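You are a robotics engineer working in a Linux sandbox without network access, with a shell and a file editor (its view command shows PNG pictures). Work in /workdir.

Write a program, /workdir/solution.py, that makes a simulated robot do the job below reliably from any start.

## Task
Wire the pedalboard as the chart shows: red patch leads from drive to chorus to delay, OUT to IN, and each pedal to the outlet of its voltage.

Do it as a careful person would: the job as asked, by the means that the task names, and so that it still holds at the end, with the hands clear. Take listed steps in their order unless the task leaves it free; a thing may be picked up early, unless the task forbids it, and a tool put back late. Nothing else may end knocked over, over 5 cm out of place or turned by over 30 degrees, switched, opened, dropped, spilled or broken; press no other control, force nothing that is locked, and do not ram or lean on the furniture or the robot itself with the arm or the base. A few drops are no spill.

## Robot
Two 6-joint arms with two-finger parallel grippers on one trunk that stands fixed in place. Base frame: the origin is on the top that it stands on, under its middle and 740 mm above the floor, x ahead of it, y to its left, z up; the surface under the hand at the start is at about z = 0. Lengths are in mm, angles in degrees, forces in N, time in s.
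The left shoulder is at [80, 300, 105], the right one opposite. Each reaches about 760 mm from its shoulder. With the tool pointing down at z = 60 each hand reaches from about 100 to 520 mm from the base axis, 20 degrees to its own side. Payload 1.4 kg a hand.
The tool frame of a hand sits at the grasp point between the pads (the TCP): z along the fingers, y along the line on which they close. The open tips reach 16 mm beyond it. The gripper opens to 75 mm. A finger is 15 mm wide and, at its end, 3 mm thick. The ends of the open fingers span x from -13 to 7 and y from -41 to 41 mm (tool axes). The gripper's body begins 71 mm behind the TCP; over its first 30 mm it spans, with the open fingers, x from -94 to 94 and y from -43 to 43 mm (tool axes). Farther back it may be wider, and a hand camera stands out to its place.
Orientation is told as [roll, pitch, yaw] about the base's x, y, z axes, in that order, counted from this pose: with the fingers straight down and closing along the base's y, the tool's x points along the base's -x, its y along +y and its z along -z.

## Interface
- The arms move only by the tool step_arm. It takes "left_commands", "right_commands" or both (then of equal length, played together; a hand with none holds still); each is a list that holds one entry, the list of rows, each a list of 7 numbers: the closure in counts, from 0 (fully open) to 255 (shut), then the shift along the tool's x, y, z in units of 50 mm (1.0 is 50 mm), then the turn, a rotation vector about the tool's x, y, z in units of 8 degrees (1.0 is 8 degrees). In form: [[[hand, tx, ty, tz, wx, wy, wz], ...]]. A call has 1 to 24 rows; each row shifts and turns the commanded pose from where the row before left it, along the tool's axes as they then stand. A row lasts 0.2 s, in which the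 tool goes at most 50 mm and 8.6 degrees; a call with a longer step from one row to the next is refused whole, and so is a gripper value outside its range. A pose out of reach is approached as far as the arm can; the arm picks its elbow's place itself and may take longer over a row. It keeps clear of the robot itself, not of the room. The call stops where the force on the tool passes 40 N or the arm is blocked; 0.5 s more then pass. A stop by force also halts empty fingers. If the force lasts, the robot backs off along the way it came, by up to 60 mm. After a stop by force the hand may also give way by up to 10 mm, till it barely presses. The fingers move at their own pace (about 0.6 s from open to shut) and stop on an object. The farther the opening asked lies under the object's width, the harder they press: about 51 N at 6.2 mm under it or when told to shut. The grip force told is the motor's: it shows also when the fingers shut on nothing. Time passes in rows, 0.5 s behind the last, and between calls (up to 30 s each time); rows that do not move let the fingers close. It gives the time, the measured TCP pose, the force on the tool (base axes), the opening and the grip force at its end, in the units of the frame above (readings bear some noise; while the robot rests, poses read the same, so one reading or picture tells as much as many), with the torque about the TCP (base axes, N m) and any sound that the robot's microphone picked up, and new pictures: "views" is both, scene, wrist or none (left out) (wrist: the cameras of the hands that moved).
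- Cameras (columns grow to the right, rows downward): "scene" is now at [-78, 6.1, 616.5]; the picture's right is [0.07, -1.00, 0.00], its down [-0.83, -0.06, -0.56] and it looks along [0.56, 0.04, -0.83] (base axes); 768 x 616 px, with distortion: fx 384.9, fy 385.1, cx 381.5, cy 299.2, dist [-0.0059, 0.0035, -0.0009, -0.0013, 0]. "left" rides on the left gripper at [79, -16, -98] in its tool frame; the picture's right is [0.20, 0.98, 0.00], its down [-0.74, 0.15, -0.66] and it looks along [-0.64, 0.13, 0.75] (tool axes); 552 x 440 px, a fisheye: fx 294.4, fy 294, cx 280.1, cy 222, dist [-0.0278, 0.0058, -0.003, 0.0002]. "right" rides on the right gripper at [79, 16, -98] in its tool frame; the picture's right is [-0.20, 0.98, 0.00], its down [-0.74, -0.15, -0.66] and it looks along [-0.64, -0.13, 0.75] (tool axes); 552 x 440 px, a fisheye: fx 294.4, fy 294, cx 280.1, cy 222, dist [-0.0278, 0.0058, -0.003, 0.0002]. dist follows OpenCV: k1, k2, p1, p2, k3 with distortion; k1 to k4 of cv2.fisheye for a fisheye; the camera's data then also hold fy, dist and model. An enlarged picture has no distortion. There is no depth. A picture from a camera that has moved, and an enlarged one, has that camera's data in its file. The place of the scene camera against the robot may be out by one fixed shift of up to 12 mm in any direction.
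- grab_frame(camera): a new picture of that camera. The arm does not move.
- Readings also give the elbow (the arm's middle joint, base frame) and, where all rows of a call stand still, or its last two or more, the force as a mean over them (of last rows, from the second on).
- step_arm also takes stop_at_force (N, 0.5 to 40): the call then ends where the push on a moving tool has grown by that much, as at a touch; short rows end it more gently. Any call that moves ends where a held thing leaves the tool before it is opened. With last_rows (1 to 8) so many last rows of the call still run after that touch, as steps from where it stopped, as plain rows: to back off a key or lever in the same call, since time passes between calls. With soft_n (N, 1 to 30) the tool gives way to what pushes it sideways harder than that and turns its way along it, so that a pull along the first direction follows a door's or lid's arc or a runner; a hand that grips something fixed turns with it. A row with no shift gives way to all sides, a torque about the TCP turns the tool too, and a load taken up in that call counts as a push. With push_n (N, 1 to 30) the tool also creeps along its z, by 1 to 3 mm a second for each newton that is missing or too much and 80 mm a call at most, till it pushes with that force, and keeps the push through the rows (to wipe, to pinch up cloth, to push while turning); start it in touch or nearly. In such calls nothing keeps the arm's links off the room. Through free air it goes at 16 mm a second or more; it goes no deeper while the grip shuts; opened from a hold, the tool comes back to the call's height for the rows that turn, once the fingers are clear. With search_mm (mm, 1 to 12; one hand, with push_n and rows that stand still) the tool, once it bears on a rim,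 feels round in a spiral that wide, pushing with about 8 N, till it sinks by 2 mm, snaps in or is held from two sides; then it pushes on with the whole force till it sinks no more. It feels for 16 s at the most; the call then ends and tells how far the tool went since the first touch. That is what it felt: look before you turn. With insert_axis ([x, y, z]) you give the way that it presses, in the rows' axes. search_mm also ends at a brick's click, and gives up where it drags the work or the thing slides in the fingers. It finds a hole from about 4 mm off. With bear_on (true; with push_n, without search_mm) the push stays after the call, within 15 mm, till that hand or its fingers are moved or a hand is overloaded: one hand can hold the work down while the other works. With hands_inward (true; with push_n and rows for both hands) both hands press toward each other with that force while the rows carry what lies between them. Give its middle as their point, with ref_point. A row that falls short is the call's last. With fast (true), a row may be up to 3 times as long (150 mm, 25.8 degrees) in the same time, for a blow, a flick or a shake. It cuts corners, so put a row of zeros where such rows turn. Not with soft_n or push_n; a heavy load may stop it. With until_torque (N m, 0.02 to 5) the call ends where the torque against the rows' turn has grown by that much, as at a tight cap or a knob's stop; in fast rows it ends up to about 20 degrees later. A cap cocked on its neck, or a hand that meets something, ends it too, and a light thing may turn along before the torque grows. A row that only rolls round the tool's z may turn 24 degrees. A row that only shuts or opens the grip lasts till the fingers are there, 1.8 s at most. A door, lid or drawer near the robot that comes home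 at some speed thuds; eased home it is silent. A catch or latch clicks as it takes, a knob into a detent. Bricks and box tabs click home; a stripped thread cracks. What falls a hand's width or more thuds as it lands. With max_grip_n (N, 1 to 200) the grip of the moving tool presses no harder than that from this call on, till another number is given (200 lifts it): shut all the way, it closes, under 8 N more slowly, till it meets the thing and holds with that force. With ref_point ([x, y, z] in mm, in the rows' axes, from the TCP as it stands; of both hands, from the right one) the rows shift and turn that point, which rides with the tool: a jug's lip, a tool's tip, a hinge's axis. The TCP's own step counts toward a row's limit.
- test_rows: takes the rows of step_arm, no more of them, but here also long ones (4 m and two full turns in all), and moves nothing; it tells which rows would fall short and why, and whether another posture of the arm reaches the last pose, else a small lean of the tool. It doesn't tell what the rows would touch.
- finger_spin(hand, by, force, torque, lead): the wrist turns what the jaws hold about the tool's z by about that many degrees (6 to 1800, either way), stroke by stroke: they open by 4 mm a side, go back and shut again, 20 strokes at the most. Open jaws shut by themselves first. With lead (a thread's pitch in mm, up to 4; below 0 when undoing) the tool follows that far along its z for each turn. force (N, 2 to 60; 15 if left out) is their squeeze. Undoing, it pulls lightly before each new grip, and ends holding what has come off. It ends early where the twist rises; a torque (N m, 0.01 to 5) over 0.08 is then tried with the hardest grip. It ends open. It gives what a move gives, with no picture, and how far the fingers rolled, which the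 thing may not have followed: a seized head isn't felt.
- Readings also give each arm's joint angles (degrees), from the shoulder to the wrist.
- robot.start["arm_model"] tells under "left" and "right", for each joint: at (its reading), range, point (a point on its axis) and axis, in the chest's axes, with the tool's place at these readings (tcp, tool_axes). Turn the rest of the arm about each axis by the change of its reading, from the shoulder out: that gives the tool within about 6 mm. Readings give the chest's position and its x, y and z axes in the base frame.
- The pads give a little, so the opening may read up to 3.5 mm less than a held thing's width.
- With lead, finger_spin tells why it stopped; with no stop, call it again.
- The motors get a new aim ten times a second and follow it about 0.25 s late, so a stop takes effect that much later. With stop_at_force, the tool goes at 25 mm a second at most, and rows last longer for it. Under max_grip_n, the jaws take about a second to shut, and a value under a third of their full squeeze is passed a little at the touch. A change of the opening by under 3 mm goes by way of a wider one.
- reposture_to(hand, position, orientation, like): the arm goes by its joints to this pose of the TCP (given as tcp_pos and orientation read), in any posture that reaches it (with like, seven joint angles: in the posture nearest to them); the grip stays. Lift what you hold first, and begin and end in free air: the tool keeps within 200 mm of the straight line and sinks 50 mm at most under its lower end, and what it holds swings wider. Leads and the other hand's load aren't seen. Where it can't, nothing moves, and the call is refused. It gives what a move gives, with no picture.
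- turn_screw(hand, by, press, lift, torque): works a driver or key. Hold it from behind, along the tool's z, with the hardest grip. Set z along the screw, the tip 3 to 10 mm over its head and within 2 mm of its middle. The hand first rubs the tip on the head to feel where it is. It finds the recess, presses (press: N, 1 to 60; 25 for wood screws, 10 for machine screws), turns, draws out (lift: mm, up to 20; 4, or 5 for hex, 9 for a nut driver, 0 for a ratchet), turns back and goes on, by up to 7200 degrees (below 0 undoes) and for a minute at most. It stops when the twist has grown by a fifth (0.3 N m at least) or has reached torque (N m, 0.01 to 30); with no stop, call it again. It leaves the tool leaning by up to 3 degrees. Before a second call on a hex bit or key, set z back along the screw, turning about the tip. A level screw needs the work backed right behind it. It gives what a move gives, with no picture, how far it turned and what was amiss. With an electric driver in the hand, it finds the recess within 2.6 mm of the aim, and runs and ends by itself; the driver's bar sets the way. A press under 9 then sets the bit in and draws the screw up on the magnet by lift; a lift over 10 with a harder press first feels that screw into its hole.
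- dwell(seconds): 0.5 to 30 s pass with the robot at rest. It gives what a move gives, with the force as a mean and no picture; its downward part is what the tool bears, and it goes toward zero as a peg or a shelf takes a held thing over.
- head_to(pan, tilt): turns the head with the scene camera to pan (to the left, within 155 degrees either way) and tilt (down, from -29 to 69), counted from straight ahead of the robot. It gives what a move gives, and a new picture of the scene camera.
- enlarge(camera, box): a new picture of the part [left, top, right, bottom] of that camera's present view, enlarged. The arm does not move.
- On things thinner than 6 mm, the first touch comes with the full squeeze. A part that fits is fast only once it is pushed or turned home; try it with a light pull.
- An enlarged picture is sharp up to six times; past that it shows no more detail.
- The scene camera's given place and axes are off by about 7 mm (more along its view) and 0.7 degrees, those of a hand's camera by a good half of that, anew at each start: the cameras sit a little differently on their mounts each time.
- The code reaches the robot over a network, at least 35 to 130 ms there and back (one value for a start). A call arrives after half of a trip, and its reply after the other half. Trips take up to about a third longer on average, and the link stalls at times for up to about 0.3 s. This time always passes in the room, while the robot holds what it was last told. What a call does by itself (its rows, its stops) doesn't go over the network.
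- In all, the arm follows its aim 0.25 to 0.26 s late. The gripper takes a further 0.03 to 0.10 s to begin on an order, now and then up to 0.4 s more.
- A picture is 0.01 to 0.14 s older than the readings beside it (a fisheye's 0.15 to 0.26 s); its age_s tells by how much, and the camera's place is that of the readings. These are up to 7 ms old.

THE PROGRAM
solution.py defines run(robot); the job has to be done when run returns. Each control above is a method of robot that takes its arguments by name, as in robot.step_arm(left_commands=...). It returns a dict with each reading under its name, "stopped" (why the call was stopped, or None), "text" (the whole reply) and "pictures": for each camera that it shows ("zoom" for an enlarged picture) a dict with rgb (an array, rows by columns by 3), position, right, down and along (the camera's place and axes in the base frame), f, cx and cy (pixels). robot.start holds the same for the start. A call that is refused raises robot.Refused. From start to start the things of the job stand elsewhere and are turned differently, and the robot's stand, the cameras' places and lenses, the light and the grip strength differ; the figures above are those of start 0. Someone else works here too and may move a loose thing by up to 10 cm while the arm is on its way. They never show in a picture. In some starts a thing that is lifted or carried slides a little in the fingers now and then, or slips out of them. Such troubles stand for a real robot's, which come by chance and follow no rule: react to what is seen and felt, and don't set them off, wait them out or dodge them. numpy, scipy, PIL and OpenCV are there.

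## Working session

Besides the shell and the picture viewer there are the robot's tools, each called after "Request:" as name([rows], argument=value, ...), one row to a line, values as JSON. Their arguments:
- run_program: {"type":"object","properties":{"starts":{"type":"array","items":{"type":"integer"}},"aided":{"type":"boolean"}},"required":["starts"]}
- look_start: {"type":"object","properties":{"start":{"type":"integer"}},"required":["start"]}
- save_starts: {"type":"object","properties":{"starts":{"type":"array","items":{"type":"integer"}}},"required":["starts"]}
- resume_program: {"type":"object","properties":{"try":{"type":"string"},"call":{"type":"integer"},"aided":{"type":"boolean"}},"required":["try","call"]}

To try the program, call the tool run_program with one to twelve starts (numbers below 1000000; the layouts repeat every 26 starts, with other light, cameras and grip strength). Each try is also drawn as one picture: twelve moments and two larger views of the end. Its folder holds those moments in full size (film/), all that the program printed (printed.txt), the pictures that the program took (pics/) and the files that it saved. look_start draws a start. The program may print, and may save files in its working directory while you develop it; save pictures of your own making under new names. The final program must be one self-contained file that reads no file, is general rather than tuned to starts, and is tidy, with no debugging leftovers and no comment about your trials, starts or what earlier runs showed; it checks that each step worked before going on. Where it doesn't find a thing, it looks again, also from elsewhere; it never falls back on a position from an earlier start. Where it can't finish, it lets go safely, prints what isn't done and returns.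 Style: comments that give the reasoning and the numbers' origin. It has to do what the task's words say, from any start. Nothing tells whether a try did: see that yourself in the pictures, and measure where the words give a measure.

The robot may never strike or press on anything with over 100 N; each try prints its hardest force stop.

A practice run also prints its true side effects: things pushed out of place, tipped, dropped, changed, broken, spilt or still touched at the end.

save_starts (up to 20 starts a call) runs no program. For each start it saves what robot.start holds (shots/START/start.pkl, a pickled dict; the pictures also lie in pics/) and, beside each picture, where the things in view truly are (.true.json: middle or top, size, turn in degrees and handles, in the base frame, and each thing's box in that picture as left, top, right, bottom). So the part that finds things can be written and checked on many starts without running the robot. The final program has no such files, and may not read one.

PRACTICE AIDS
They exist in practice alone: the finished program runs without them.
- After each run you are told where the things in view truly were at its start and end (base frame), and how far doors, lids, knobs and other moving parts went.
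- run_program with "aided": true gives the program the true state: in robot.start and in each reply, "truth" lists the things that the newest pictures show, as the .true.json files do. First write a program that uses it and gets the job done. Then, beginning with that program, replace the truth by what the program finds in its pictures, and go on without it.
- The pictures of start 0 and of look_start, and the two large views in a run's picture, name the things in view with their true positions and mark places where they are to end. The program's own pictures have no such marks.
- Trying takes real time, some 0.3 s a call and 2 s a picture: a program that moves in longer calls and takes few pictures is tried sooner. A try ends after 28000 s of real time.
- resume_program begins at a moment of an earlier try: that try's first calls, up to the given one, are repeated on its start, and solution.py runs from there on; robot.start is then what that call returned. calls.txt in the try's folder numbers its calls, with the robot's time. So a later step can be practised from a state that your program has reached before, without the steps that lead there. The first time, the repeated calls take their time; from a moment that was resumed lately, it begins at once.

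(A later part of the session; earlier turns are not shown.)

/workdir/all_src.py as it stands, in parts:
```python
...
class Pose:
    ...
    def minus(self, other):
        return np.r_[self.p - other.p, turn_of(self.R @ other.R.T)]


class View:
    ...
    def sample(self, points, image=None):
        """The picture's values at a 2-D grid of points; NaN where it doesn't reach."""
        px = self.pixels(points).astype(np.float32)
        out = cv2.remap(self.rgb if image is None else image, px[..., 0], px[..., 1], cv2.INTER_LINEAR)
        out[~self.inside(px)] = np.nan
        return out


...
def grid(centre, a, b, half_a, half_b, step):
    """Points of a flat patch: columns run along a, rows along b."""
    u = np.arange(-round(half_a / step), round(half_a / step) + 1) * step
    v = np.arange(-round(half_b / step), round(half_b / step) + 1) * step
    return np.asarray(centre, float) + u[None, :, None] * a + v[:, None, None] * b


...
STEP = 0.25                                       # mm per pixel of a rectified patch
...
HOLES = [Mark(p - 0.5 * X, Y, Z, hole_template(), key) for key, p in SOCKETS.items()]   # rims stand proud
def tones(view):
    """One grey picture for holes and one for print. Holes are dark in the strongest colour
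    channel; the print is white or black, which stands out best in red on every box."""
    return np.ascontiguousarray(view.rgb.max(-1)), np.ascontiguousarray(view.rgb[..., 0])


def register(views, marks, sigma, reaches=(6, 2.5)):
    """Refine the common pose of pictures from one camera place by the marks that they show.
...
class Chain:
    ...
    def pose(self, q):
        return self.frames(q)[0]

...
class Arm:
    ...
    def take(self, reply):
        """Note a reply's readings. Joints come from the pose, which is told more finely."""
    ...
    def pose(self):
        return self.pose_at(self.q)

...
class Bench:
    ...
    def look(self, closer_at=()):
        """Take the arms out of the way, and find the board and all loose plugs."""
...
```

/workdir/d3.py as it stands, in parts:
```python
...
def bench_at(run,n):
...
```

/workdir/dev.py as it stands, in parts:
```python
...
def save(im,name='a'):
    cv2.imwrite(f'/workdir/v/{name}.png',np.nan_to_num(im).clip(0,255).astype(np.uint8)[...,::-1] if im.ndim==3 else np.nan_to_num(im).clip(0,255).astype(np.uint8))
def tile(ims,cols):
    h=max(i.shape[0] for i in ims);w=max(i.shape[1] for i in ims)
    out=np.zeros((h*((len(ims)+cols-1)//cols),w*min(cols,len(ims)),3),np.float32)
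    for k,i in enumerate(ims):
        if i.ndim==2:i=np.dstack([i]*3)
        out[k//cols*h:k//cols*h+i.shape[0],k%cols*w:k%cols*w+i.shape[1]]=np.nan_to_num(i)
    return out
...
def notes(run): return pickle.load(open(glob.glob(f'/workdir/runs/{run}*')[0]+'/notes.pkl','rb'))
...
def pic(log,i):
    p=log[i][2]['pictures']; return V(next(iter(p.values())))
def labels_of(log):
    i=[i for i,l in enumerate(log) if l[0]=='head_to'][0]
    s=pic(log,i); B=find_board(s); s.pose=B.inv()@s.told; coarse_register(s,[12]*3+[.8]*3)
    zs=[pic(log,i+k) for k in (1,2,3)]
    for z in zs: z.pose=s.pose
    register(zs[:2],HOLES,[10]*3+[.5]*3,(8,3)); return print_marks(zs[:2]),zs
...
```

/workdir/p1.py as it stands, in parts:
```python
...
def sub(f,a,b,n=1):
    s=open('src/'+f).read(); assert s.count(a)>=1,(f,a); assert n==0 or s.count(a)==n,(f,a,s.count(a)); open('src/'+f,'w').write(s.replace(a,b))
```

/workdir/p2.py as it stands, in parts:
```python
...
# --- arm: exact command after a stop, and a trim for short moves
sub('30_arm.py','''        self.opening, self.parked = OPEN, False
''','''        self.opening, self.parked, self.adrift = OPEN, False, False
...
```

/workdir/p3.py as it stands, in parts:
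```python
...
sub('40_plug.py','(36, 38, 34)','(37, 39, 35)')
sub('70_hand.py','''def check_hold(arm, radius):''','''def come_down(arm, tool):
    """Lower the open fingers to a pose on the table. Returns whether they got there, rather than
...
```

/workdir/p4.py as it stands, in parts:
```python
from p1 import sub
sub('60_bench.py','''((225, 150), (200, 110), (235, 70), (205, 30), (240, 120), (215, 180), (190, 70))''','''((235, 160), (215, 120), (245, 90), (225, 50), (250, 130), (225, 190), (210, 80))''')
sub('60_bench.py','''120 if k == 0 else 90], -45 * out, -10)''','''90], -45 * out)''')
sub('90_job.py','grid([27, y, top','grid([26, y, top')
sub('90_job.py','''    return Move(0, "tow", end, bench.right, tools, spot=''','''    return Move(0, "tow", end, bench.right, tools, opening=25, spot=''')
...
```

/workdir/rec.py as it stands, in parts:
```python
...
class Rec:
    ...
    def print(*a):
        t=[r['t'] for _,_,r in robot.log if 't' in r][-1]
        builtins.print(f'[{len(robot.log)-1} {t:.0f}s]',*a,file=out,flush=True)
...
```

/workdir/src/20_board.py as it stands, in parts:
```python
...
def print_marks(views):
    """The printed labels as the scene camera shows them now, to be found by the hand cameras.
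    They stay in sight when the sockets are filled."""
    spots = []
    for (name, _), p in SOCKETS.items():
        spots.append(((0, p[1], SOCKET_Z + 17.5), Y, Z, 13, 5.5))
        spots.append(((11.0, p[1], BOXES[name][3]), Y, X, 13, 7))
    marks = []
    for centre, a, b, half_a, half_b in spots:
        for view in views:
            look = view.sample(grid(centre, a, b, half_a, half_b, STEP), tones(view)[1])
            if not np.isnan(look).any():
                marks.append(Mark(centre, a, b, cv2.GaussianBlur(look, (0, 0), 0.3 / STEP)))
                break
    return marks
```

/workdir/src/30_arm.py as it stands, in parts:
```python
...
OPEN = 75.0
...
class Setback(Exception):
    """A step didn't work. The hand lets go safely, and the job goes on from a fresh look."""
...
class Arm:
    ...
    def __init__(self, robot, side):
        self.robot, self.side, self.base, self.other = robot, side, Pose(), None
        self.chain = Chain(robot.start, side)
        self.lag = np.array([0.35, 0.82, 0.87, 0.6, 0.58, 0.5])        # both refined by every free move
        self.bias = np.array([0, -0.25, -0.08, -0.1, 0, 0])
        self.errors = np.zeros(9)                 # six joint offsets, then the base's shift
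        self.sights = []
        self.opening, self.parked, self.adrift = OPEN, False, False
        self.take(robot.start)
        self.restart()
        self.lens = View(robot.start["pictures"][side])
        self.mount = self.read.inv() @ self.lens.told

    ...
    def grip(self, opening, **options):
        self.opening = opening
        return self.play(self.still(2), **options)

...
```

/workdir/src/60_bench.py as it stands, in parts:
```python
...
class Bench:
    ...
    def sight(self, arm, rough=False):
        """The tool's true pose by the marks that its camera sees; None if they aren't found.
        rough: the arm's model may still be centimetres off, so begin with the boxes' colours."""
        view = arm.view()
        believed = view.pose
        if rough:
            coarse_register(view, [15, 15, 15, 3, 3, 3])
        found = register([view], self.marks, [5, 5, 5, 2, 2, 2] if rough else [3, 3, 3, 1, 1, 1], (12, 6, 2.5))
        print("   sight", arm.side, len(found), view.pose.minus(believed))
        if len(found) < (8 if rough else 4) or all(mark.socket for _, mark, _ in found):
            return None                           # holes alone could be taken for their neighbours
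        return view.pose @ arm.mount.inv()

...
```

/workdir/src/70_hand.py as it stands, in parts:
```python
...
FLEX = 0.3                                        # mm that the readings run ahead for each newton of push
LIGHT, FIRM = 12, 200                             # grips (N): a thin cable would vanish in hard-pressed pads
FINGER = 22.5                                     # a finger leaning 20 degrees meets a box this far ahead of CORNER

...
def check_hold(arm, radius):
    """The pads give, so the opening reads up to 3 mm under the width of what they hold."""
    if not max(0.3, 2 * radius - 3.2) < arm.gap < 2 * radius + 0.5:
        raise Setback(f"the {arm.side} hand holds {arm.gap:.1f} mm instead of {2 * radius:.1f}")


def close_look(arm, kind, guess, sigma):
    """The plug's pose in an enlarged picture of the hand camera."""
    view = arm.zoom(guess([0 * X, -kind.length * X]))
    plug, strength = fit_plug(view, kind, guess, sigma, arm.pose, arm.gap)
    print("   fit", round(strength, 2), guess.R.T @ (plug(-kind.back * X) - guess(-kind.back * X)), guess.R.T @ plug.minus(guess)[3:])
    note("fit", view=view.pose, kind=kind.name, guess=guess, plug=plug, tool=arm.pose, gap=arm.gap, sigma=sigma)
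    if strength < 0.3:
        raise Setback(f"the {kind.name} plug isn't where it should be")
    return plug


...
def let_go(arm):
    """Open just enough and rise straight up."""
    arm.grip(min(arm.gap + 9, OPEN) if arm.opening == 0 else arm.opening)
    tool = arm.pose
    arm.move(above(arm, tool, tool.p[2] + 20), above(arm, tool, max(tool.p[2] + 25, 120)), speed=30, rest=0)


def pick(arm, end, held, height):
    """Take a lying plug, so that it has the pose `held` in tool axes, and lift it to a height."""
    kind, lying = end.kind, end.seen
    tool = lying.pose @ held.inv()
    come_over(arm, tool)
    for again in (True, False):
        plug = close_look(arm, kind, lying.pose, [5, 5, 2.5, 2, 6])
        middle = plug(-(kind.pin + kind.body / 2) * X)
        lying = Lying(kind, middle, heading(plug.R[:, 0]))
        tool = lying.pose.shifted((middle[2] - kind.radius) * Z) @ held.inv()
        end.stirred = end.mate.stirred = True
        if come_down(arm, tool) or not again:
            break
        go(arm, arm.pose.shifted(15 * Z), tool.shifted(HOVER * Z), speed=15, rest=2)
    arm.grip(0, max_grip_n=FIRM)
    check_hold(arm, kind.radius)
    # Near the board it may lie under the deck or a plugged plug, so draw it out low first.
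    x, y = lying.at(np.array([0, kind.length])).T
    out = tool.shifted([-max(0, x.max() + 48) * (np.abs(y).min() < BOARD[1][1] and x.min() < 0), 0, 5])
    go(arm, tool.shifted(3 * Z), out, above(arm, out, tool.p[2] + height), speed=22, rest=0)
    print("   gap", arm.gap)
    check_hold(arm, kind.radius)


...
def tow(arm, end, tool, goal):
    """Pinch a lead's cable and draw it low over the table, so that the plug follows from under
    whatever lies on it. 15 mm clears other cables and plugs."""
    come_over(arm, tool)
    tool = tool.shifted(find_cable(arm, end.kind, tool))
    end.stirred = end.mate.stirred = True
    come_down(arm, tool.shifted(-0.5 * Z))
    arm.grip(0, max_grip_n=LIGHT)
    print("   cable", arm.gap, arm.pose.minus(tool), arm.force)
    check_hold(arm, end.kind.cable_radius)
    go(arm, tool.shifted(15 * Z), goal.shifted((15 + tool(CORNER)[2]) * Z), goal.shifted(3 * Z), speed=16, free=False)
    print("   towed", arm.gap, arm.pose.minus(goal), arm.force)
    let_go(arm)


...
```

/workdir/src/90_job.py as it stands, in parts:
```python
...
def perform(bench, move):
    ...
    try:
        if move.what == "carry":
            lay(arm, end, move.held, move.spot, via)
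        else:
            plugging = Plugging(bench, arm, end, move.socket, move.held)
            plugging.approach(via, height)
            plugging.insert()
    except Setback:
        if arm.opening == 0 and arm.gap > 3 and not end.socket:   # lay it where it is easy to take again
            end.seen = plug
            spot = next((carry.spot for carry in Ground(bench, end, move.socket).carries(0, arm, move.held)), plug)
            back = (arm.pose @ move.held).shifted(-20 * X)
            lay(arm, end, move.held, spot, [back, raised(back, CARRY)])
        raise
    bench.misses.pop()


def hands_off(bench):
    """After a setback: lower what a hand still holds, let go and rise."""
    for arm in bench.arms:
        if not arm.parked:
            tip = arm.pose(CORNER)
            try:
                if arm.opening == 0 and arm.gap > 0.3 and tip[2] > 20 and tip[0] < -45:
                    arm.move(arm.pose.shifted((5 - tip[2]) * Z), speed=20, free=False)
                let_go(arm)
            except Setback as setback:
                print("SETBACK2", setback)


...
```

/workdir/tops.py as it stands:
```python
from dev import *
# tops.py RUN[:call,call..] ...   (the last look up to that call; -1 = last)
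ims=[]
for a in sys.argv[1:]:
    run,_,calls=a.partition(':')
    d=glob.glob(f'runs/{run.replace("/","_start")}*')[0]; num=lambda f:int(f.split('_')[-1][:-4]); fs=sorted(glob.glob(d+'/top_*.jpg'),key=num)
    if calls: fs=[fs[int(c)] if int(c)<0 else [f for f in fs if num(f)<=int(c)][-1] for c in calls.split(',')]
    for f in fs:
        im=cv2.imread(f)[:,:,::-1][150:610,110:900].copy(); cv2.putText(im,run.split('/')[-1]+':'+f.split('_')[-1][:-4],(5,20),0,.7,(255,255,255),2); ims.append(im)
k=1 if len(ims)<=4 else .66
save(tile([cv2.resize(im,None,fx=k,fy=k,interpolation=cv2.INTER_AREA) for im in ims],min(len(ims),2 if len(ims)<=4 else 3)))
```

View /workdir/v/a.png

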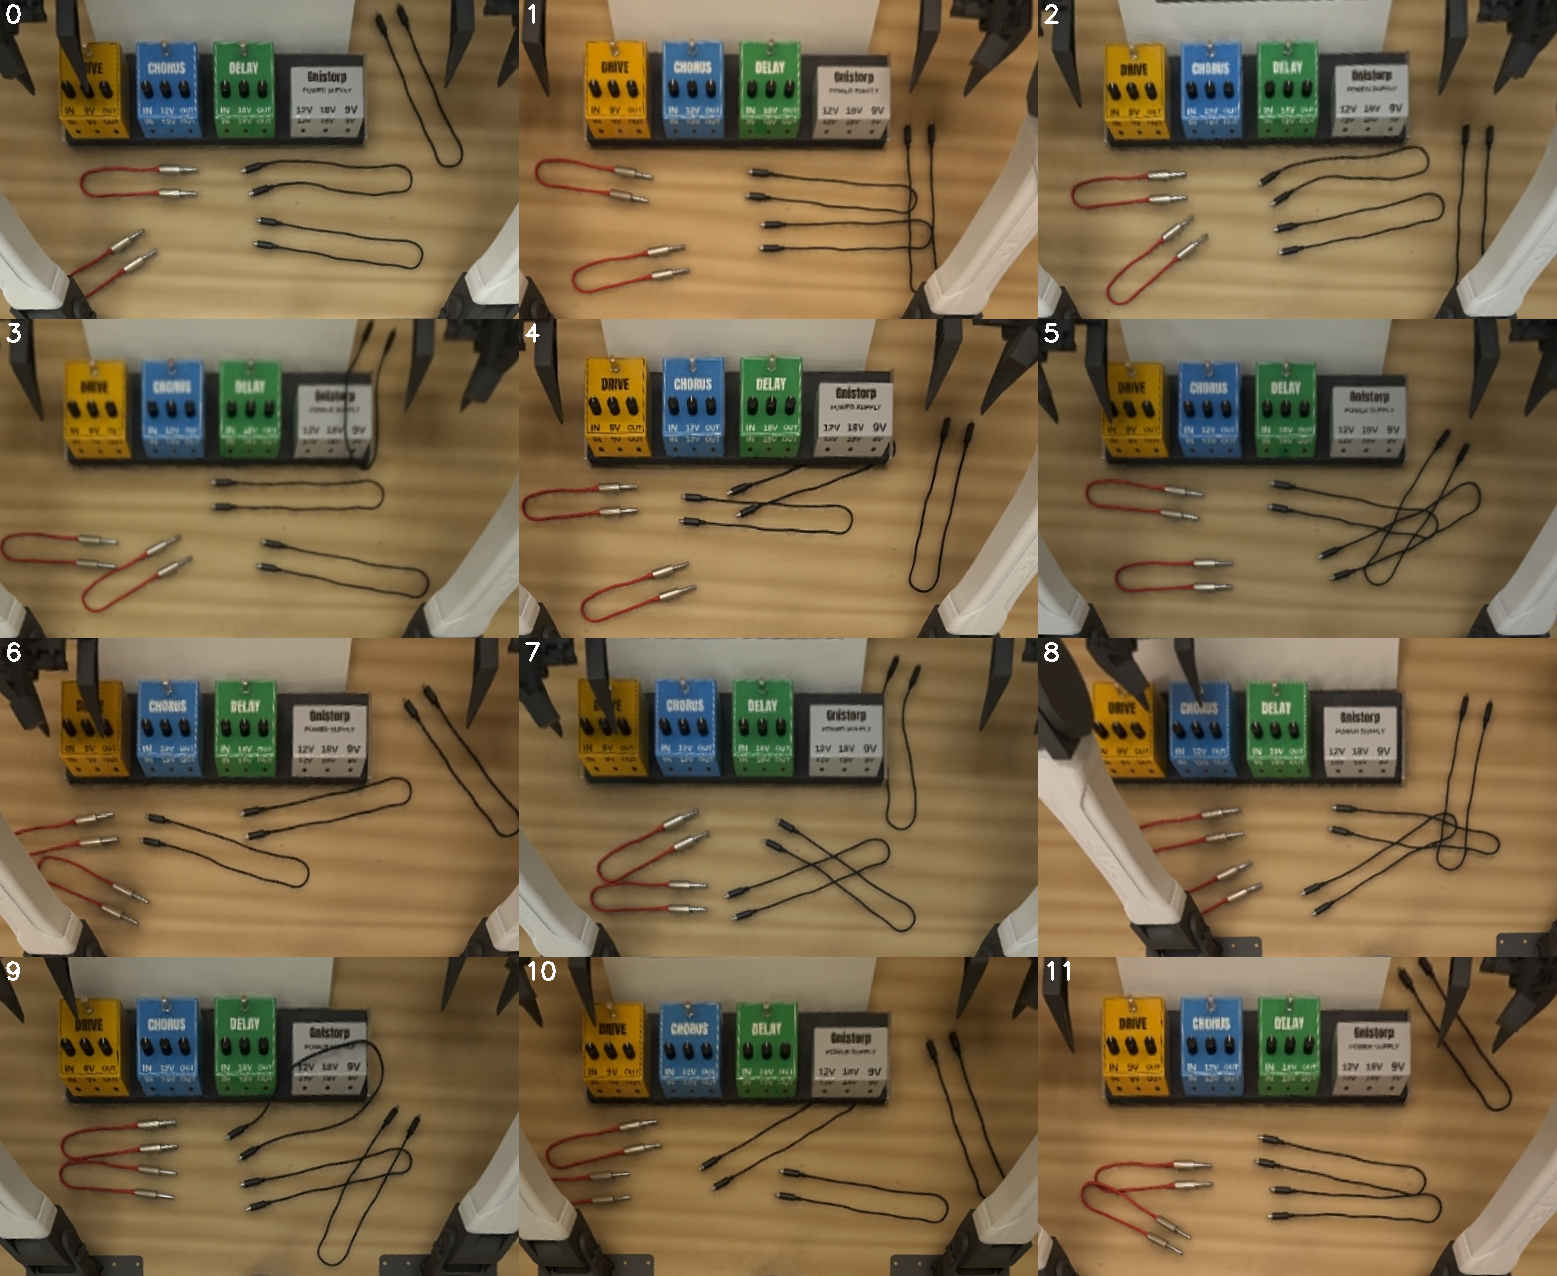

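View /workdir/v/b.png

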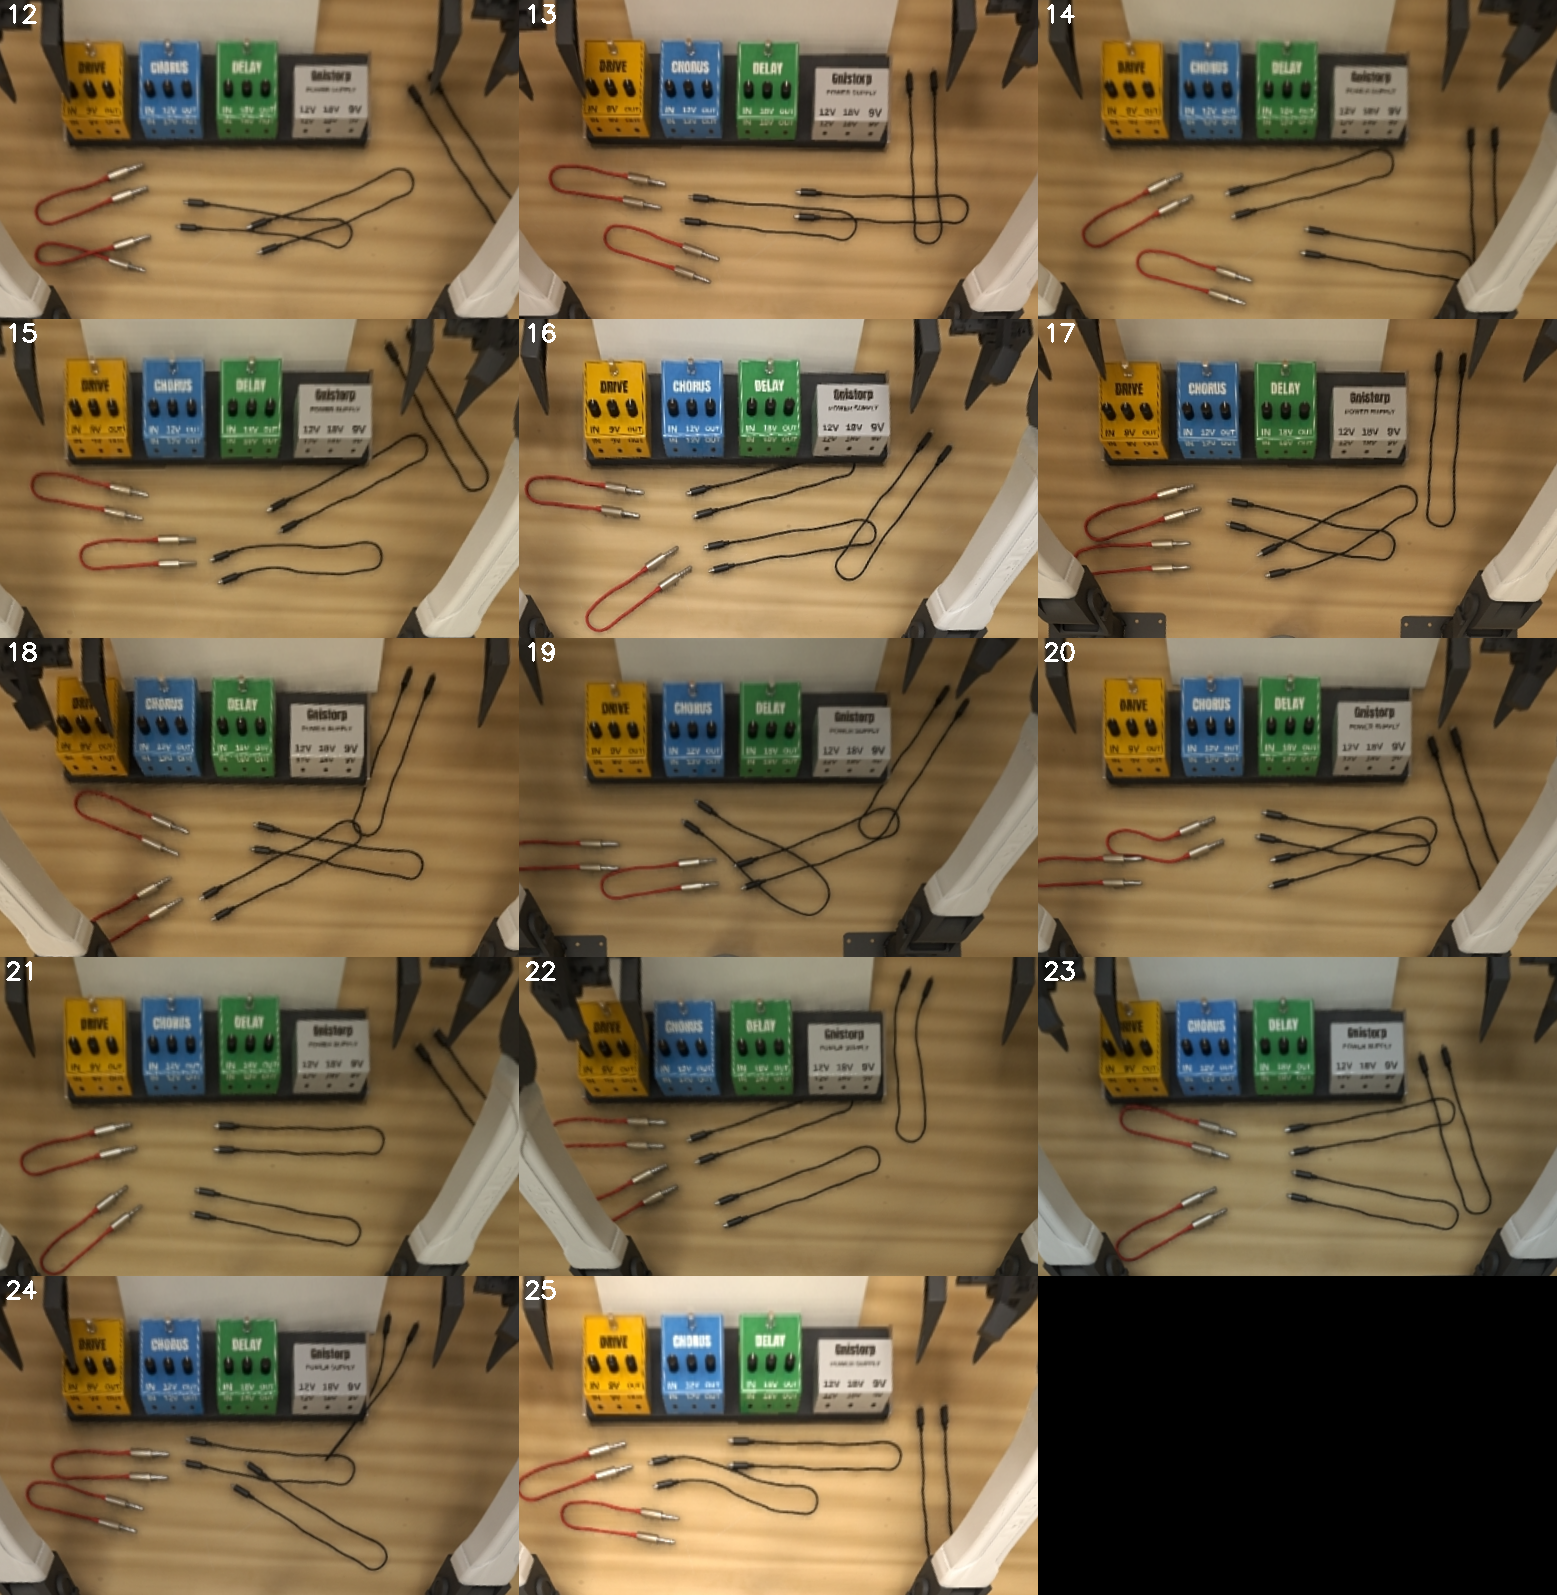

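```bash
cd /workdir && sed -n '/\[632/,$p' runs/020_start117/out.txt | cut -c1-170 | grep -v "down 1[69]" | head -50; python - <<'E'
from dev import *
log=loadlog('020_start117')
ims=[]
for i in list(range(632,650))+list(range(695,712)):
    n,k,r=log[i]
    if n=='grab_frame' and k['camera']=='left': print(i); ims.append(pic(log,i).rgb)
ims.append(pic(log,542).rgb)
save(tile(ims,3))
E
```

```text
[632 841s] STEP plug 7 [-139.   -45.6] -14 left cost 14.0 ('drive', 1) ('pitch', 20, '')
[632 841s]    opening 20.8
[634 848s]    fit 0.36 [ 8.6 -5.4 -0.2] [ 0.   1.7 -2.8]
[637 852s]    down -1 [ 1.   1.6  4.4  0.4 -0.  -0. ] [-0.1 -1.8  6.5]
[639 855s]    gap 9.7
[641 858s]    sight left 6 [-0.1 -0.2 -1.4 -0.4 -0.4 -0.2]
[641 858s]    tip [-26.5  -2.7  29.6  -0.6  -0.1  -0.4] [ 0.3 -2.1  2. ] 9.7
[643 860s]    fit 0.56 [-2.6 -0.2  1. ] [ 0.   2.7 -0.7]
[644 860s]    sight left 3 [-0.6 -0.7  0.3 -0.6 -0.  -0.2]
[648 870s] SETBACK the hand camera doesn't find the board where it was
[655 876s] look base [-399.9  -61.2] 1.3 [None, None, None, None, None, None, None, 1.0, None, 1.0]
[657 876s] STEP carry 7 [-193.8   25.9] -8 right cost 7.3 ([-205.0, 25.0], -100) ('pitch', -20, 'rev')
[657 876s]    opening 32.8
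[660 888s]    fit 0.67 [-5.5  1.5 -1.9] [ 0.  -1.8 -2.2]
[663 891s]    down -1 [-0.8 -1.7  2.4 -0.3  0.1 -0. ] [0.4 0.8 5.5]
[665 894s]    gap 9.4
[674 905s] look base [-399.9  -61.2] 1.3 [None, None, None, None, None, None, None, 1.0, None, 0.99]
[676 905s] STEP carry 7 [-197.9   24.3] -23 right cost 7.3 ([-205.0, 25.0], -100) ('pitch', -20, 'rev')
[676 905s]    opening 32.8
[679 916s]    fit 0.76 [-5.   1.1 -1.9] [-0.  -1.6 -2.2]
[682 920s]    down -1 [-0.4  0.1  2.3 -0.2  0.1 -0.1] [ 0.4 -0.5  5.1]
[684 922s]    gap 9.7
[693 933s] look base [-399.9  -61.2] 1.3 [None, None, None, None, None, None, None, 1.0, None, 0.99]
[695 933s] STEP plug 7 [-197.8   25.6] -28 left cost 7.4 ('drive', 1) ('pitch', 20, '')
[695 933s]    opening 32.8
[697 940s]    fit 0.55 [ 2.8 -2.2 -0.2] [-0.   0.8 -2.1]
[700 944s]    down -1 [-0.7  1.2  3.3  0.6  0.3  0. ] [-0.2 -0.5  9.1]
[702 947s]    gap 9.4
[704 950s]    sight left 5 [-1.  -0.6 -0.2 -0.2 -0.3 -0. ]
[704 950s]    tip [-27.7   0.3  30.5  -0.1  -0.1   0.1] [-3.7 -0.1 -2. ] 9.4
[706 951s]    fit 0.55 [-1.6  0.3 -1.4] [ 0.  -2.4 -0.6]
[707 951s]    sight left 3 [-0.3 -0.4  0.2 -0.5 -0.  -0.1]
[711 962s] SETBACK the hand camera doesn't find the board where it was
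[718 968s] look base [-399.9  -61.2] 1.3 [None, None, None, None, None, None, None, 1.0, None, 0.99]
641
644
704
707
```

View /workdir/v/a.png

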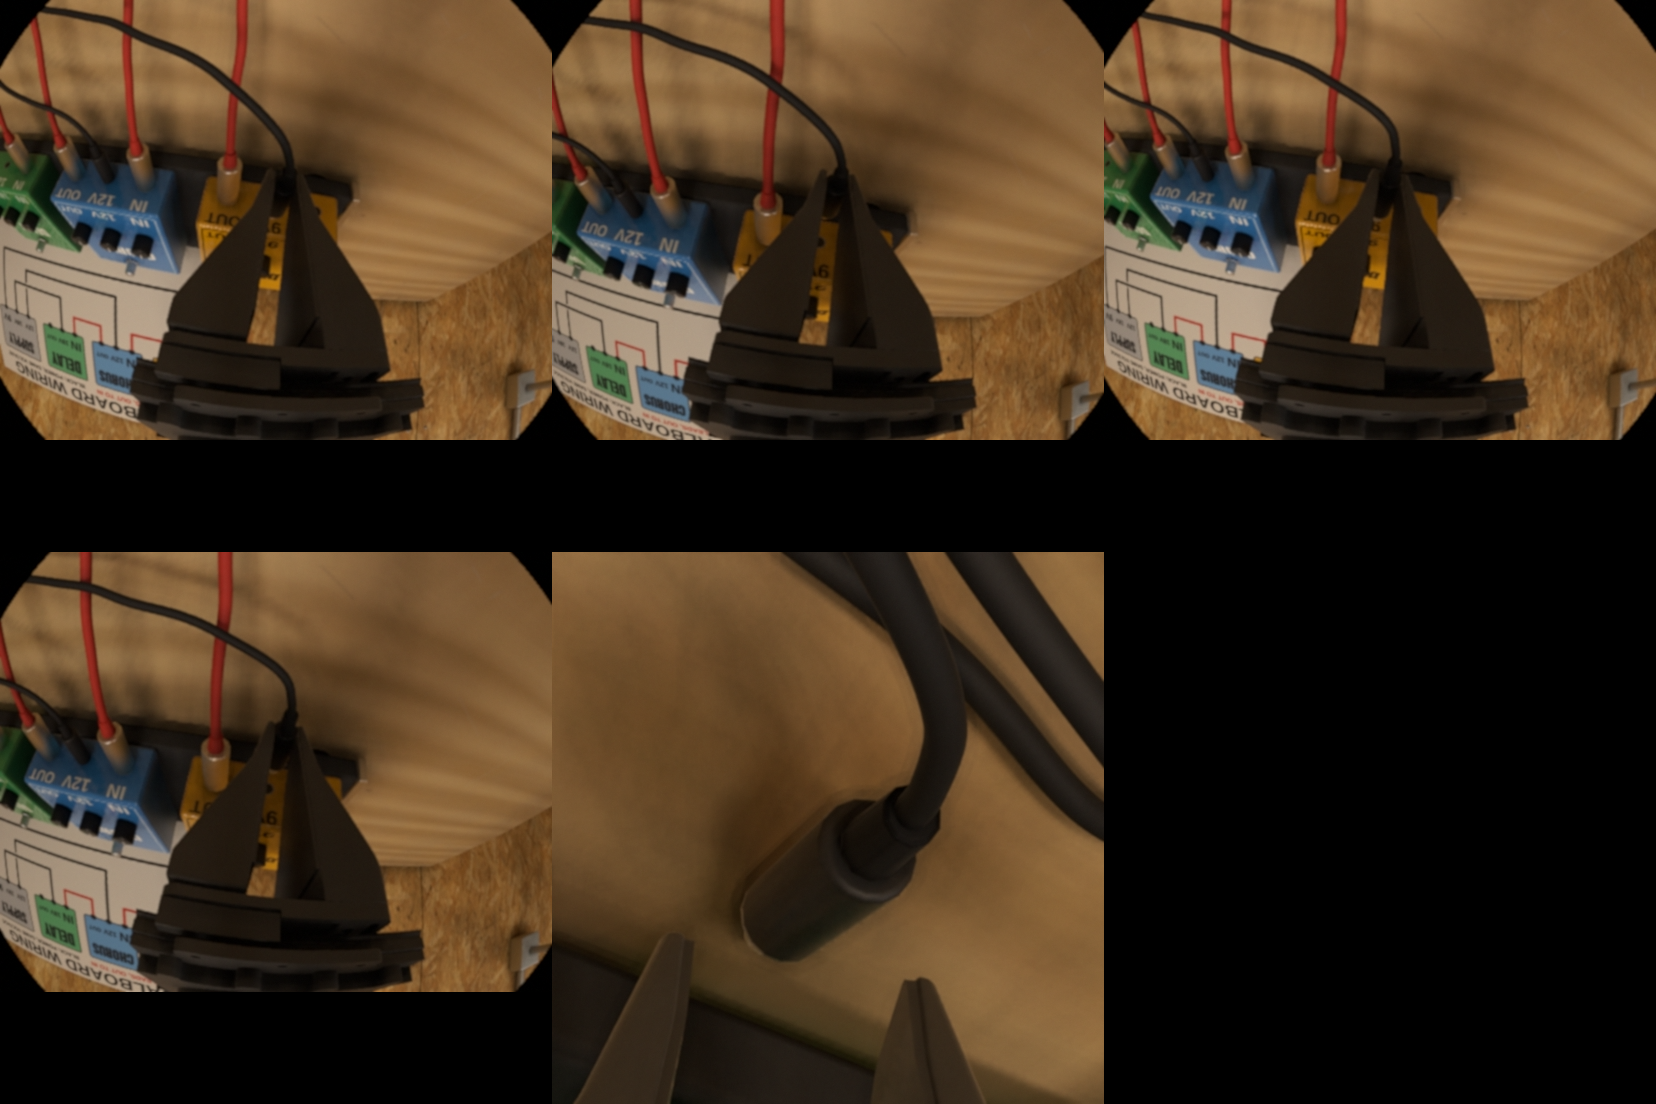

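```bash
cd /workdir && grep -h "sight" runs/020*/out.txt | awk '{print $4,$5}' | sort | uniq -c | awk '{printf "%s/%s:%s ",$2,$3,$1}'; echo; cat > t37.py <<'E'
from d3 import *
import builtins
run='020_start117'
log=loadlog(run); labels,zs=labels_of(log)
b=bench_at('020/117',629)
# the arm as in the run
for c in (644,707):
    r=[l[2] for l in log[:c+1] if 'left_tcp_pos' in l[2]][-1]; arm=b.left; arm.take(r)
    v=pic(log,c); v.pose=arm.pose@arm.mount
    f=register([v],[m for m in HOLES if m.socket not in b.filled]+labels,[3,3,3,1,1,1],(12,6,2.5)); print(len(f))
    ims=[]
    for m in labels[:14]:
        h,w=m.look.shape
        patch=v.sample(grid(m.centre,m.a,m.b,(w//2)*STEP+2.5,(h//2)*STEP+2.5,STEP),tones(v)[1]); nan=np.isnan(patch).mean(); patch=np.nan_to_num(patch)
        vals=[cv2.matchTemplate(patch,cv2.GaussianBlur(m.look,(0,0),s/STEP) if s else m.look,cv2.TM_CCOEFF_NORMED).max() for s in (0,.5,.8,1.2)]
        print(m.centre,round(nan,2),np.round(vals,2))
        ims+= [m.look,patch]
    save(cv2.resize(tile(ims,8),None,fx=1.5,fy=1.5))
E
python t37.py
```

```text
left/10:15 left/11:15 left/12:10 left/13:5 left/14:5 left/15:1 left/16:5 left/17:18 left/18:9 left/19:7 left/20:4 left/22:1 left/23:2 left/3:2 left/4:18 left/5:9 left/6:12 left/7:8 left/8:12 left/9:15 right/10:10 right/11:10 right/12:14 right/13:18 right/14:10 right/15:10 right/16:5 right/17:5 right/18:10 right/19:10 right/20:2 right/21:9 right/22:3 right/23:1 right/24:1 right/5:10 right/6:14 right/7:19 right/8:16 right/9:7 
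3
[  0.  217.   56.5] 0.0 [0.21 0.23 0.25 0.27]
[ 11. 217.  63.] 0.0 [0.39 0.44 0.51 0.59]
[  0.  187.   56.5] 0.0 [0.28 0.26 0.26 0.25]
[ 11. 187.  63.] 0.0 [0.1  0.11 0.11 0.12]
[  0.  157.   56.5] 0.0 [0.33 0.35 0.38 0.42]
[ 11. 157.  63.] 0.0 [0.06 0.07 0.07 0.08]
[ 0.  99.  56.5] 0.0 [0.93 0.96 0.97 0.95]
[11. 99. 63.] 0.0 [0.69 0.75 0.81 0.84]
[ 0.  69.  56.5] 0.0 [0.91 0.95 0.97 0.93]
[11. 69. 63.] 0.0 [0.6  0.67 0.73 0.79]
[ 0.  39.  56.5] 0.0 [0.89 0.94 0.97 0.95]
[11. 39. 63.] 0.0 [0.42 0.49 0.56 0.63]
[  0.  -19.   56.5] 0.84 [-0.07 -0.07 -0.08 -0.09]
[ 11. -19.  63.] 0.67 [0.18 0.21 0.24 0.27]
3
[  0.  217.   56.5] 0.0 [0.13 0.15 0.17 0.2 ]
[ 11. 217.  63.] 0.0 [0.4  0.45 0.52 0.61]
[  0.  187.   56.5] 0.0 [0.28 0.26 0.24 0.24]
[ 11. 187.  63.] 0.0 [0.1  0.11 0.12 0.13]
[  0.  157.   56.5] 0.0 [0.37 0.39 0.41 0.45]
[ 11. 157.  63.] 0.0 [0.07 0.08 0.09 0.1 ]
[ 0.  99.  56.5] 0.0 [0.93 0.96 0.97 0.95]
[11. 99. 63.] 0.0 [0.7  0.76 0.81 0.85]
[ 0.  69.  56.5] 0.0 [0.91 0.95 0.97 0.93]
[11. 69. 63.] 0.0 [0.6  0.67 0.73 0.8 ]
[ 0.  39.  56.5] 0.0 [0.89 0.94 0.96 0.95]
[11. 39. 63.] 0.0 [0.43 0.49 0.56 0.63]
[  0.  -19.   56.5] 0.85 [-0.06 -0.06 -0.07 -0.08]
[ 11. -19.  63.] 0.68 [0.18 0.2  0.23 0.26]
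```

View /workdir/v/a.png

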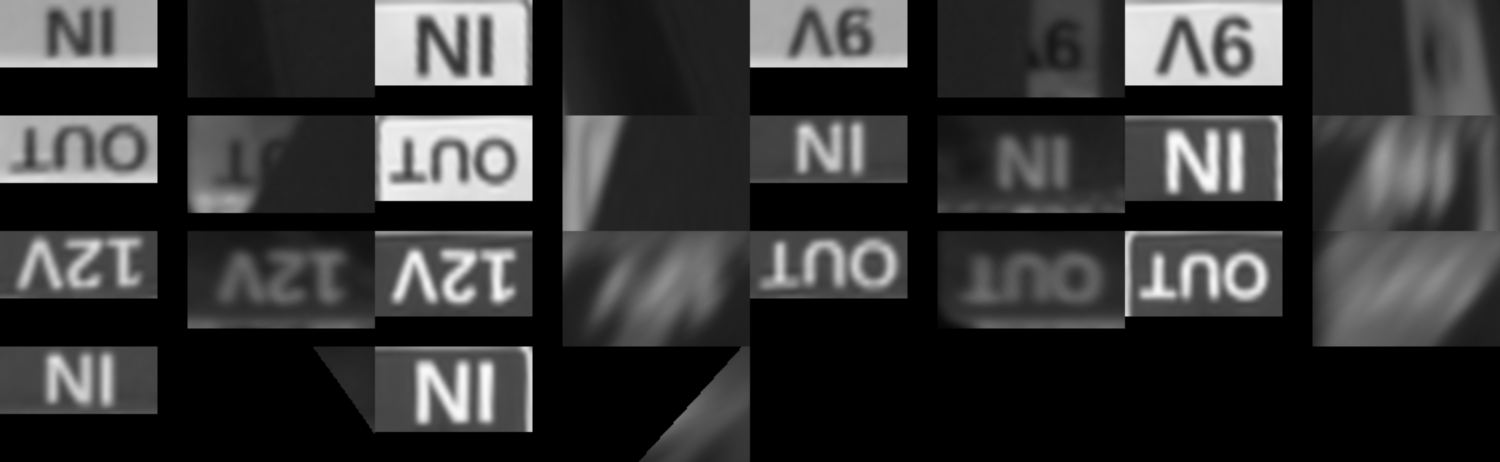

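```bash
cd /workdir && python tops.py 020/114:160,176,195,223,238,255,270,299,318 020/115:137,156,174,192,228,252
```

```text
(no output)
```

View /workdir/v/a.png

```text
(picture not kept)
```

```bash
cd /workdir && grep -h "STEP\|SETB" runs/020_start114/out.txt | sed -n 3,17p | cut -c1-170;  grep -h "STEP\|SETB" runs/020_start115/out.txt | sed -n 5,13p | cut -c1-170; grep -h "look base" runs/020_start11[45]/out.txt | cut -c1-50 | sed -n '1p;$p'
```

```text
[100 123s] STEP plug 1 [-77.5 173.1] -82 left cost 15.4 ('delay', 0) ('pitch', 20, '')
[130 161s] STEP plug 0 [-126.4  130.8] 75 right cost 0.4 ('chorus', 2) ('pitch', 20, '')
[161 198s] STEP tow 3 [-182.8  199. ] -98 left cost 24.5 ([-161.0, 287.0], -76) ([-122.0, 321.0], [-149.0, 422.0])
[169 217s] SETBACK the left arm was held back
[177 224s] STEP carry 3 [-145.7  257.6] -97 left cost 29.3 ([-70.0, 190.0], -100) ('pitch', -20, 'rev')
[196 246s] STEP plug 3 [-67.1 188.5] -98 left cost 25.3 ('chorus', 0) ('pitch', 20, '')
[224 282s] STEP tow 2 [-299.   101.1] -167 left cost 14.2 ([-175.0, 140.0], -170) ([-208.0, 133.0], [-82.0, 166.0])
[239 302s] STEP carry 2 [-216.7   97.5] -140 left cost 7.9 ([-145.0, 160.0], -100) ('pitch', -8, 'rev')
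[256 326s] STEP tow 2 [-252.8  187.5] -173 left cost 15.4 ([-173.0, 191.0], -175) ([-147.0, 193.0], [-67.0, 193.0])
[271 345s] STEP carry 2 [-193.8  155.7] -149 left cost 11.1 ([-130.0, 175.0], -100) ('pitch', -20, 'rev')
[277 356s] SETBACK the left arm was stopped on its way down
[285 362s] STEP tow 2 [-193.6  155.8] -149 left cost 12.4 ([-160.0, 186.0], -123) ([-134.0, 187.0], [-120.0, 240.0])
[300 381s] STEP carry 2 [-173.8  202.5] -152 left cost 10.5 ([-145.0, 160.0], -100) ('pitch', -8, 'rev')
[319 404s] STEP plug 2 [-150.6  147.5] -121 left cost 0.0 ('drive', 2) ('pitch', 20, '')
[350 444s] STEP plug 4 [-112.8  -91.1] 81 right cost 2.6 ('supply', 2) ('pitch', 20, '')
[80 106s] STEP plug 0 [-136.5  119.4] -91 left cost 7.3 ('delay', 0) ('pitch', 20, '')
[111 144s] STEP plug 1 [-110.7   91.8] 59 right cost 0.0 ('chorus', 2) ('pitch', 20, '')
[138 179s] STEP tow 2 [-255.6  158.7] -139 left cost 13.0 ([-189.0, 238.0], -125) ([-198.0, 210.0], [-146.0, 301.0])
[157 200s] STEP tow 2 [-185.6  231.5] -122 left cost 24.0 ([-166.0, 319.0], -89) ([-139.0, 303.0], [-166.0, 405.0])
[175 223s] STEP tow 2 [-172.1  312.2] -99 left cost 38.7 ([-173.0, 328.0], -80) ([-162.0, 388.0], [-188.0, 403.0])
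[193 247s] STEP plug 2 [-173.9  328.9] -88 left cost 42.0 ('chorus', 0) ('pitch', 20, '')
[229 294s] STEP carry 3 [-116.1  193.9] 112 right cost 5.7 ([-115.0, 190.0], 20) ('pitch', 30, '')
[253 332s] STEP plug 3 [-102.2  192.9] 77 left cost 1.3 ('drive', 2) ('pitch', 20, '')
[284 369s] STEP plug 9 [-55.9 -90.1] 93 right cost 2.4 ('supply', 2) ('pitch', 20, '')
[32 46s] look base [-350.3  -59.4] -0.1 [1.0, 1.0,
[511 640s] look base [-392.9    7.9] -0.9 [None, N
```

```bash
cd /workdir && ls runs/020_start114 | grep -v top_; head -c 1500 runs/020_start114/printed.txt; cat p1.py; ls runs/020_start114/pics | tail -3
```

```text
calls.txt
film
film.png
log.pkl
notes.pkl
out.txt
pics
printed.txt
solution.py
import re
def sub(f,a,b,n=1):
    s=open('src/'+f).read(); assert s.count(a)>=1,(f,a); assert n==0 or s.count(a)==n,(f,a,s.count(a)); open('src/'+f,'w').write(s.replace(a,b))
533_zoom.png
534_zoom.json
534_zoom.png
```

```bash
cd /workdir && rm -rf src_old4 && cp -r src src_old4 && cat > p5.py <<'E'
from p1 import sub
# --- grips
sub('30_arm.py','self.opening, self.parked, self.adrift = OPEN, False, False','self.opening, self.holding, self.parked, self.adrift = OPEN, False, False, False')
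sub('70_hand.py','''LIGHT, FIRM = 12, 200                             # grips (N): a thin cable would vanish in hard-pressed pads
''','''LIGHT, FIRM = 14, 200                             # grips (N)
''')
sub('70_hand.py','''def close_look(''','''def close_lightly(arm, radius):
    """Close on something round, and make sure that it is that and no more. The full squeeze would
    press a cable into the pads, so the fingers are only asked to go 2.2 mm under its width."""
    arm.holding = True
    arm.grip(2 * radius - 2.2, max_grip_n=LIGHT)
    print("   light", arm.gap, arm.reply[arm.side + "_finger_force"])
    if not -1.2 < arm.gap - 2 * radius < 1.0:
        raise Setback(f"the {arm.side} hand feels {arm.gap:.1f} mm instead of {2 * radius:.1f}")


def grasp(arm, kind):
    close_lightly(arm, kind.radius)
    arm.grip(0, max_grip_n=FIRM)
    check_hold(arm, kind.radius)


def close_look(''')
sub('70_hand.py','''    arm.grip(min(arm.gap + 9, OPEN) if arm.opening == 0 else arm.opening)
''','''    arm.grip(min(arm.gap + 9, OPEN) if arm.holding else arm.opening)
    arm.holding = False
''')
sub('70_hand.py','''    arm.grip(0, max_grip_n=FIRM)
    check_hold(arm, kind.radius)
    # Near''','''    grasp(arm, kind)
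    # Near''')
sub('70_hand.py','''    arm.grip(0, max_grip_n=LIGHT)
    print("   cable", arm.gap, arm.pose.minus(tool), arm.force)
    check_hold(arm, end.kind.cable_radius)
''','''    close_lightly(arm, end.kind.cable_radius)
''')
sub('70_hand.py','''        arm.grip(0, max_grip_n=FIRM)
        check_hold(arm, self.kind.radius)
''','''        grasp(arm, self.kind)
''')
sub('70_hand.py','if not max(0.3, 2 * radius - 3.2) < arm.gap < 2 * radius + 0.5:','if not -3.2 < arm.gap - 2 * radius < 0.5:')
sub('90_job.py','if arm.opening == 0 and arm.gap > 3 and not end.socket:   #','if arm.holding and arm.gap > 3 and not end.socket:        #')
sub('90_job.py','if arm.opening == 0 and arm.gap > 0.3 and tip[2] > 20','if arm.holding and tip[2] > 20')
# --- marks
sub('20_board.py','cv2.GaussianBlur(look, (0, 0), 0.3 / STEP)','cv2.GaussianBlur(look, (0, 0), 0.55 / STEP)')
sub('60_bench.py','(8 if rough else 4) or all(mark.socket for _, mark, _ in found):','(8 if rough else 3) or sum(not mark.socket for _, mark, _ in found) < 2:')
E
python p5.py && sh mk.sh; python - <<'E'
import re,glob
# what the scene camera's follow-up sees with the softer labels
from d3 import *
for run,n in (('020/117',629),('020/114',158),('020/121',330)):
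    try:
        log=loadlog(run.replace('/','_start')); n=[i for w,i,k in notes(run.replace('/','_start')) if w=='look' and i<=n][-1]
        labels,zs=labels_of(log); b=bench_at(run,n); b.labels=labels
        p=b.views[0].pose; f=register(b.views[:2],b.marks,[15,15,.01,.001,.001,3],(8,3)); print(len(f),b.views[0].pose.minus(p))
    except Exception as e: raise
E
```

```text
36 [-0.01 -0.04  0.   -0.   -0.    0.  ]
39 [-0.02 -0.01 -0.   -0.    0.    0.  ]
33 [-0.01 -0.01 -0.   -0.    0.    0.  ]
```

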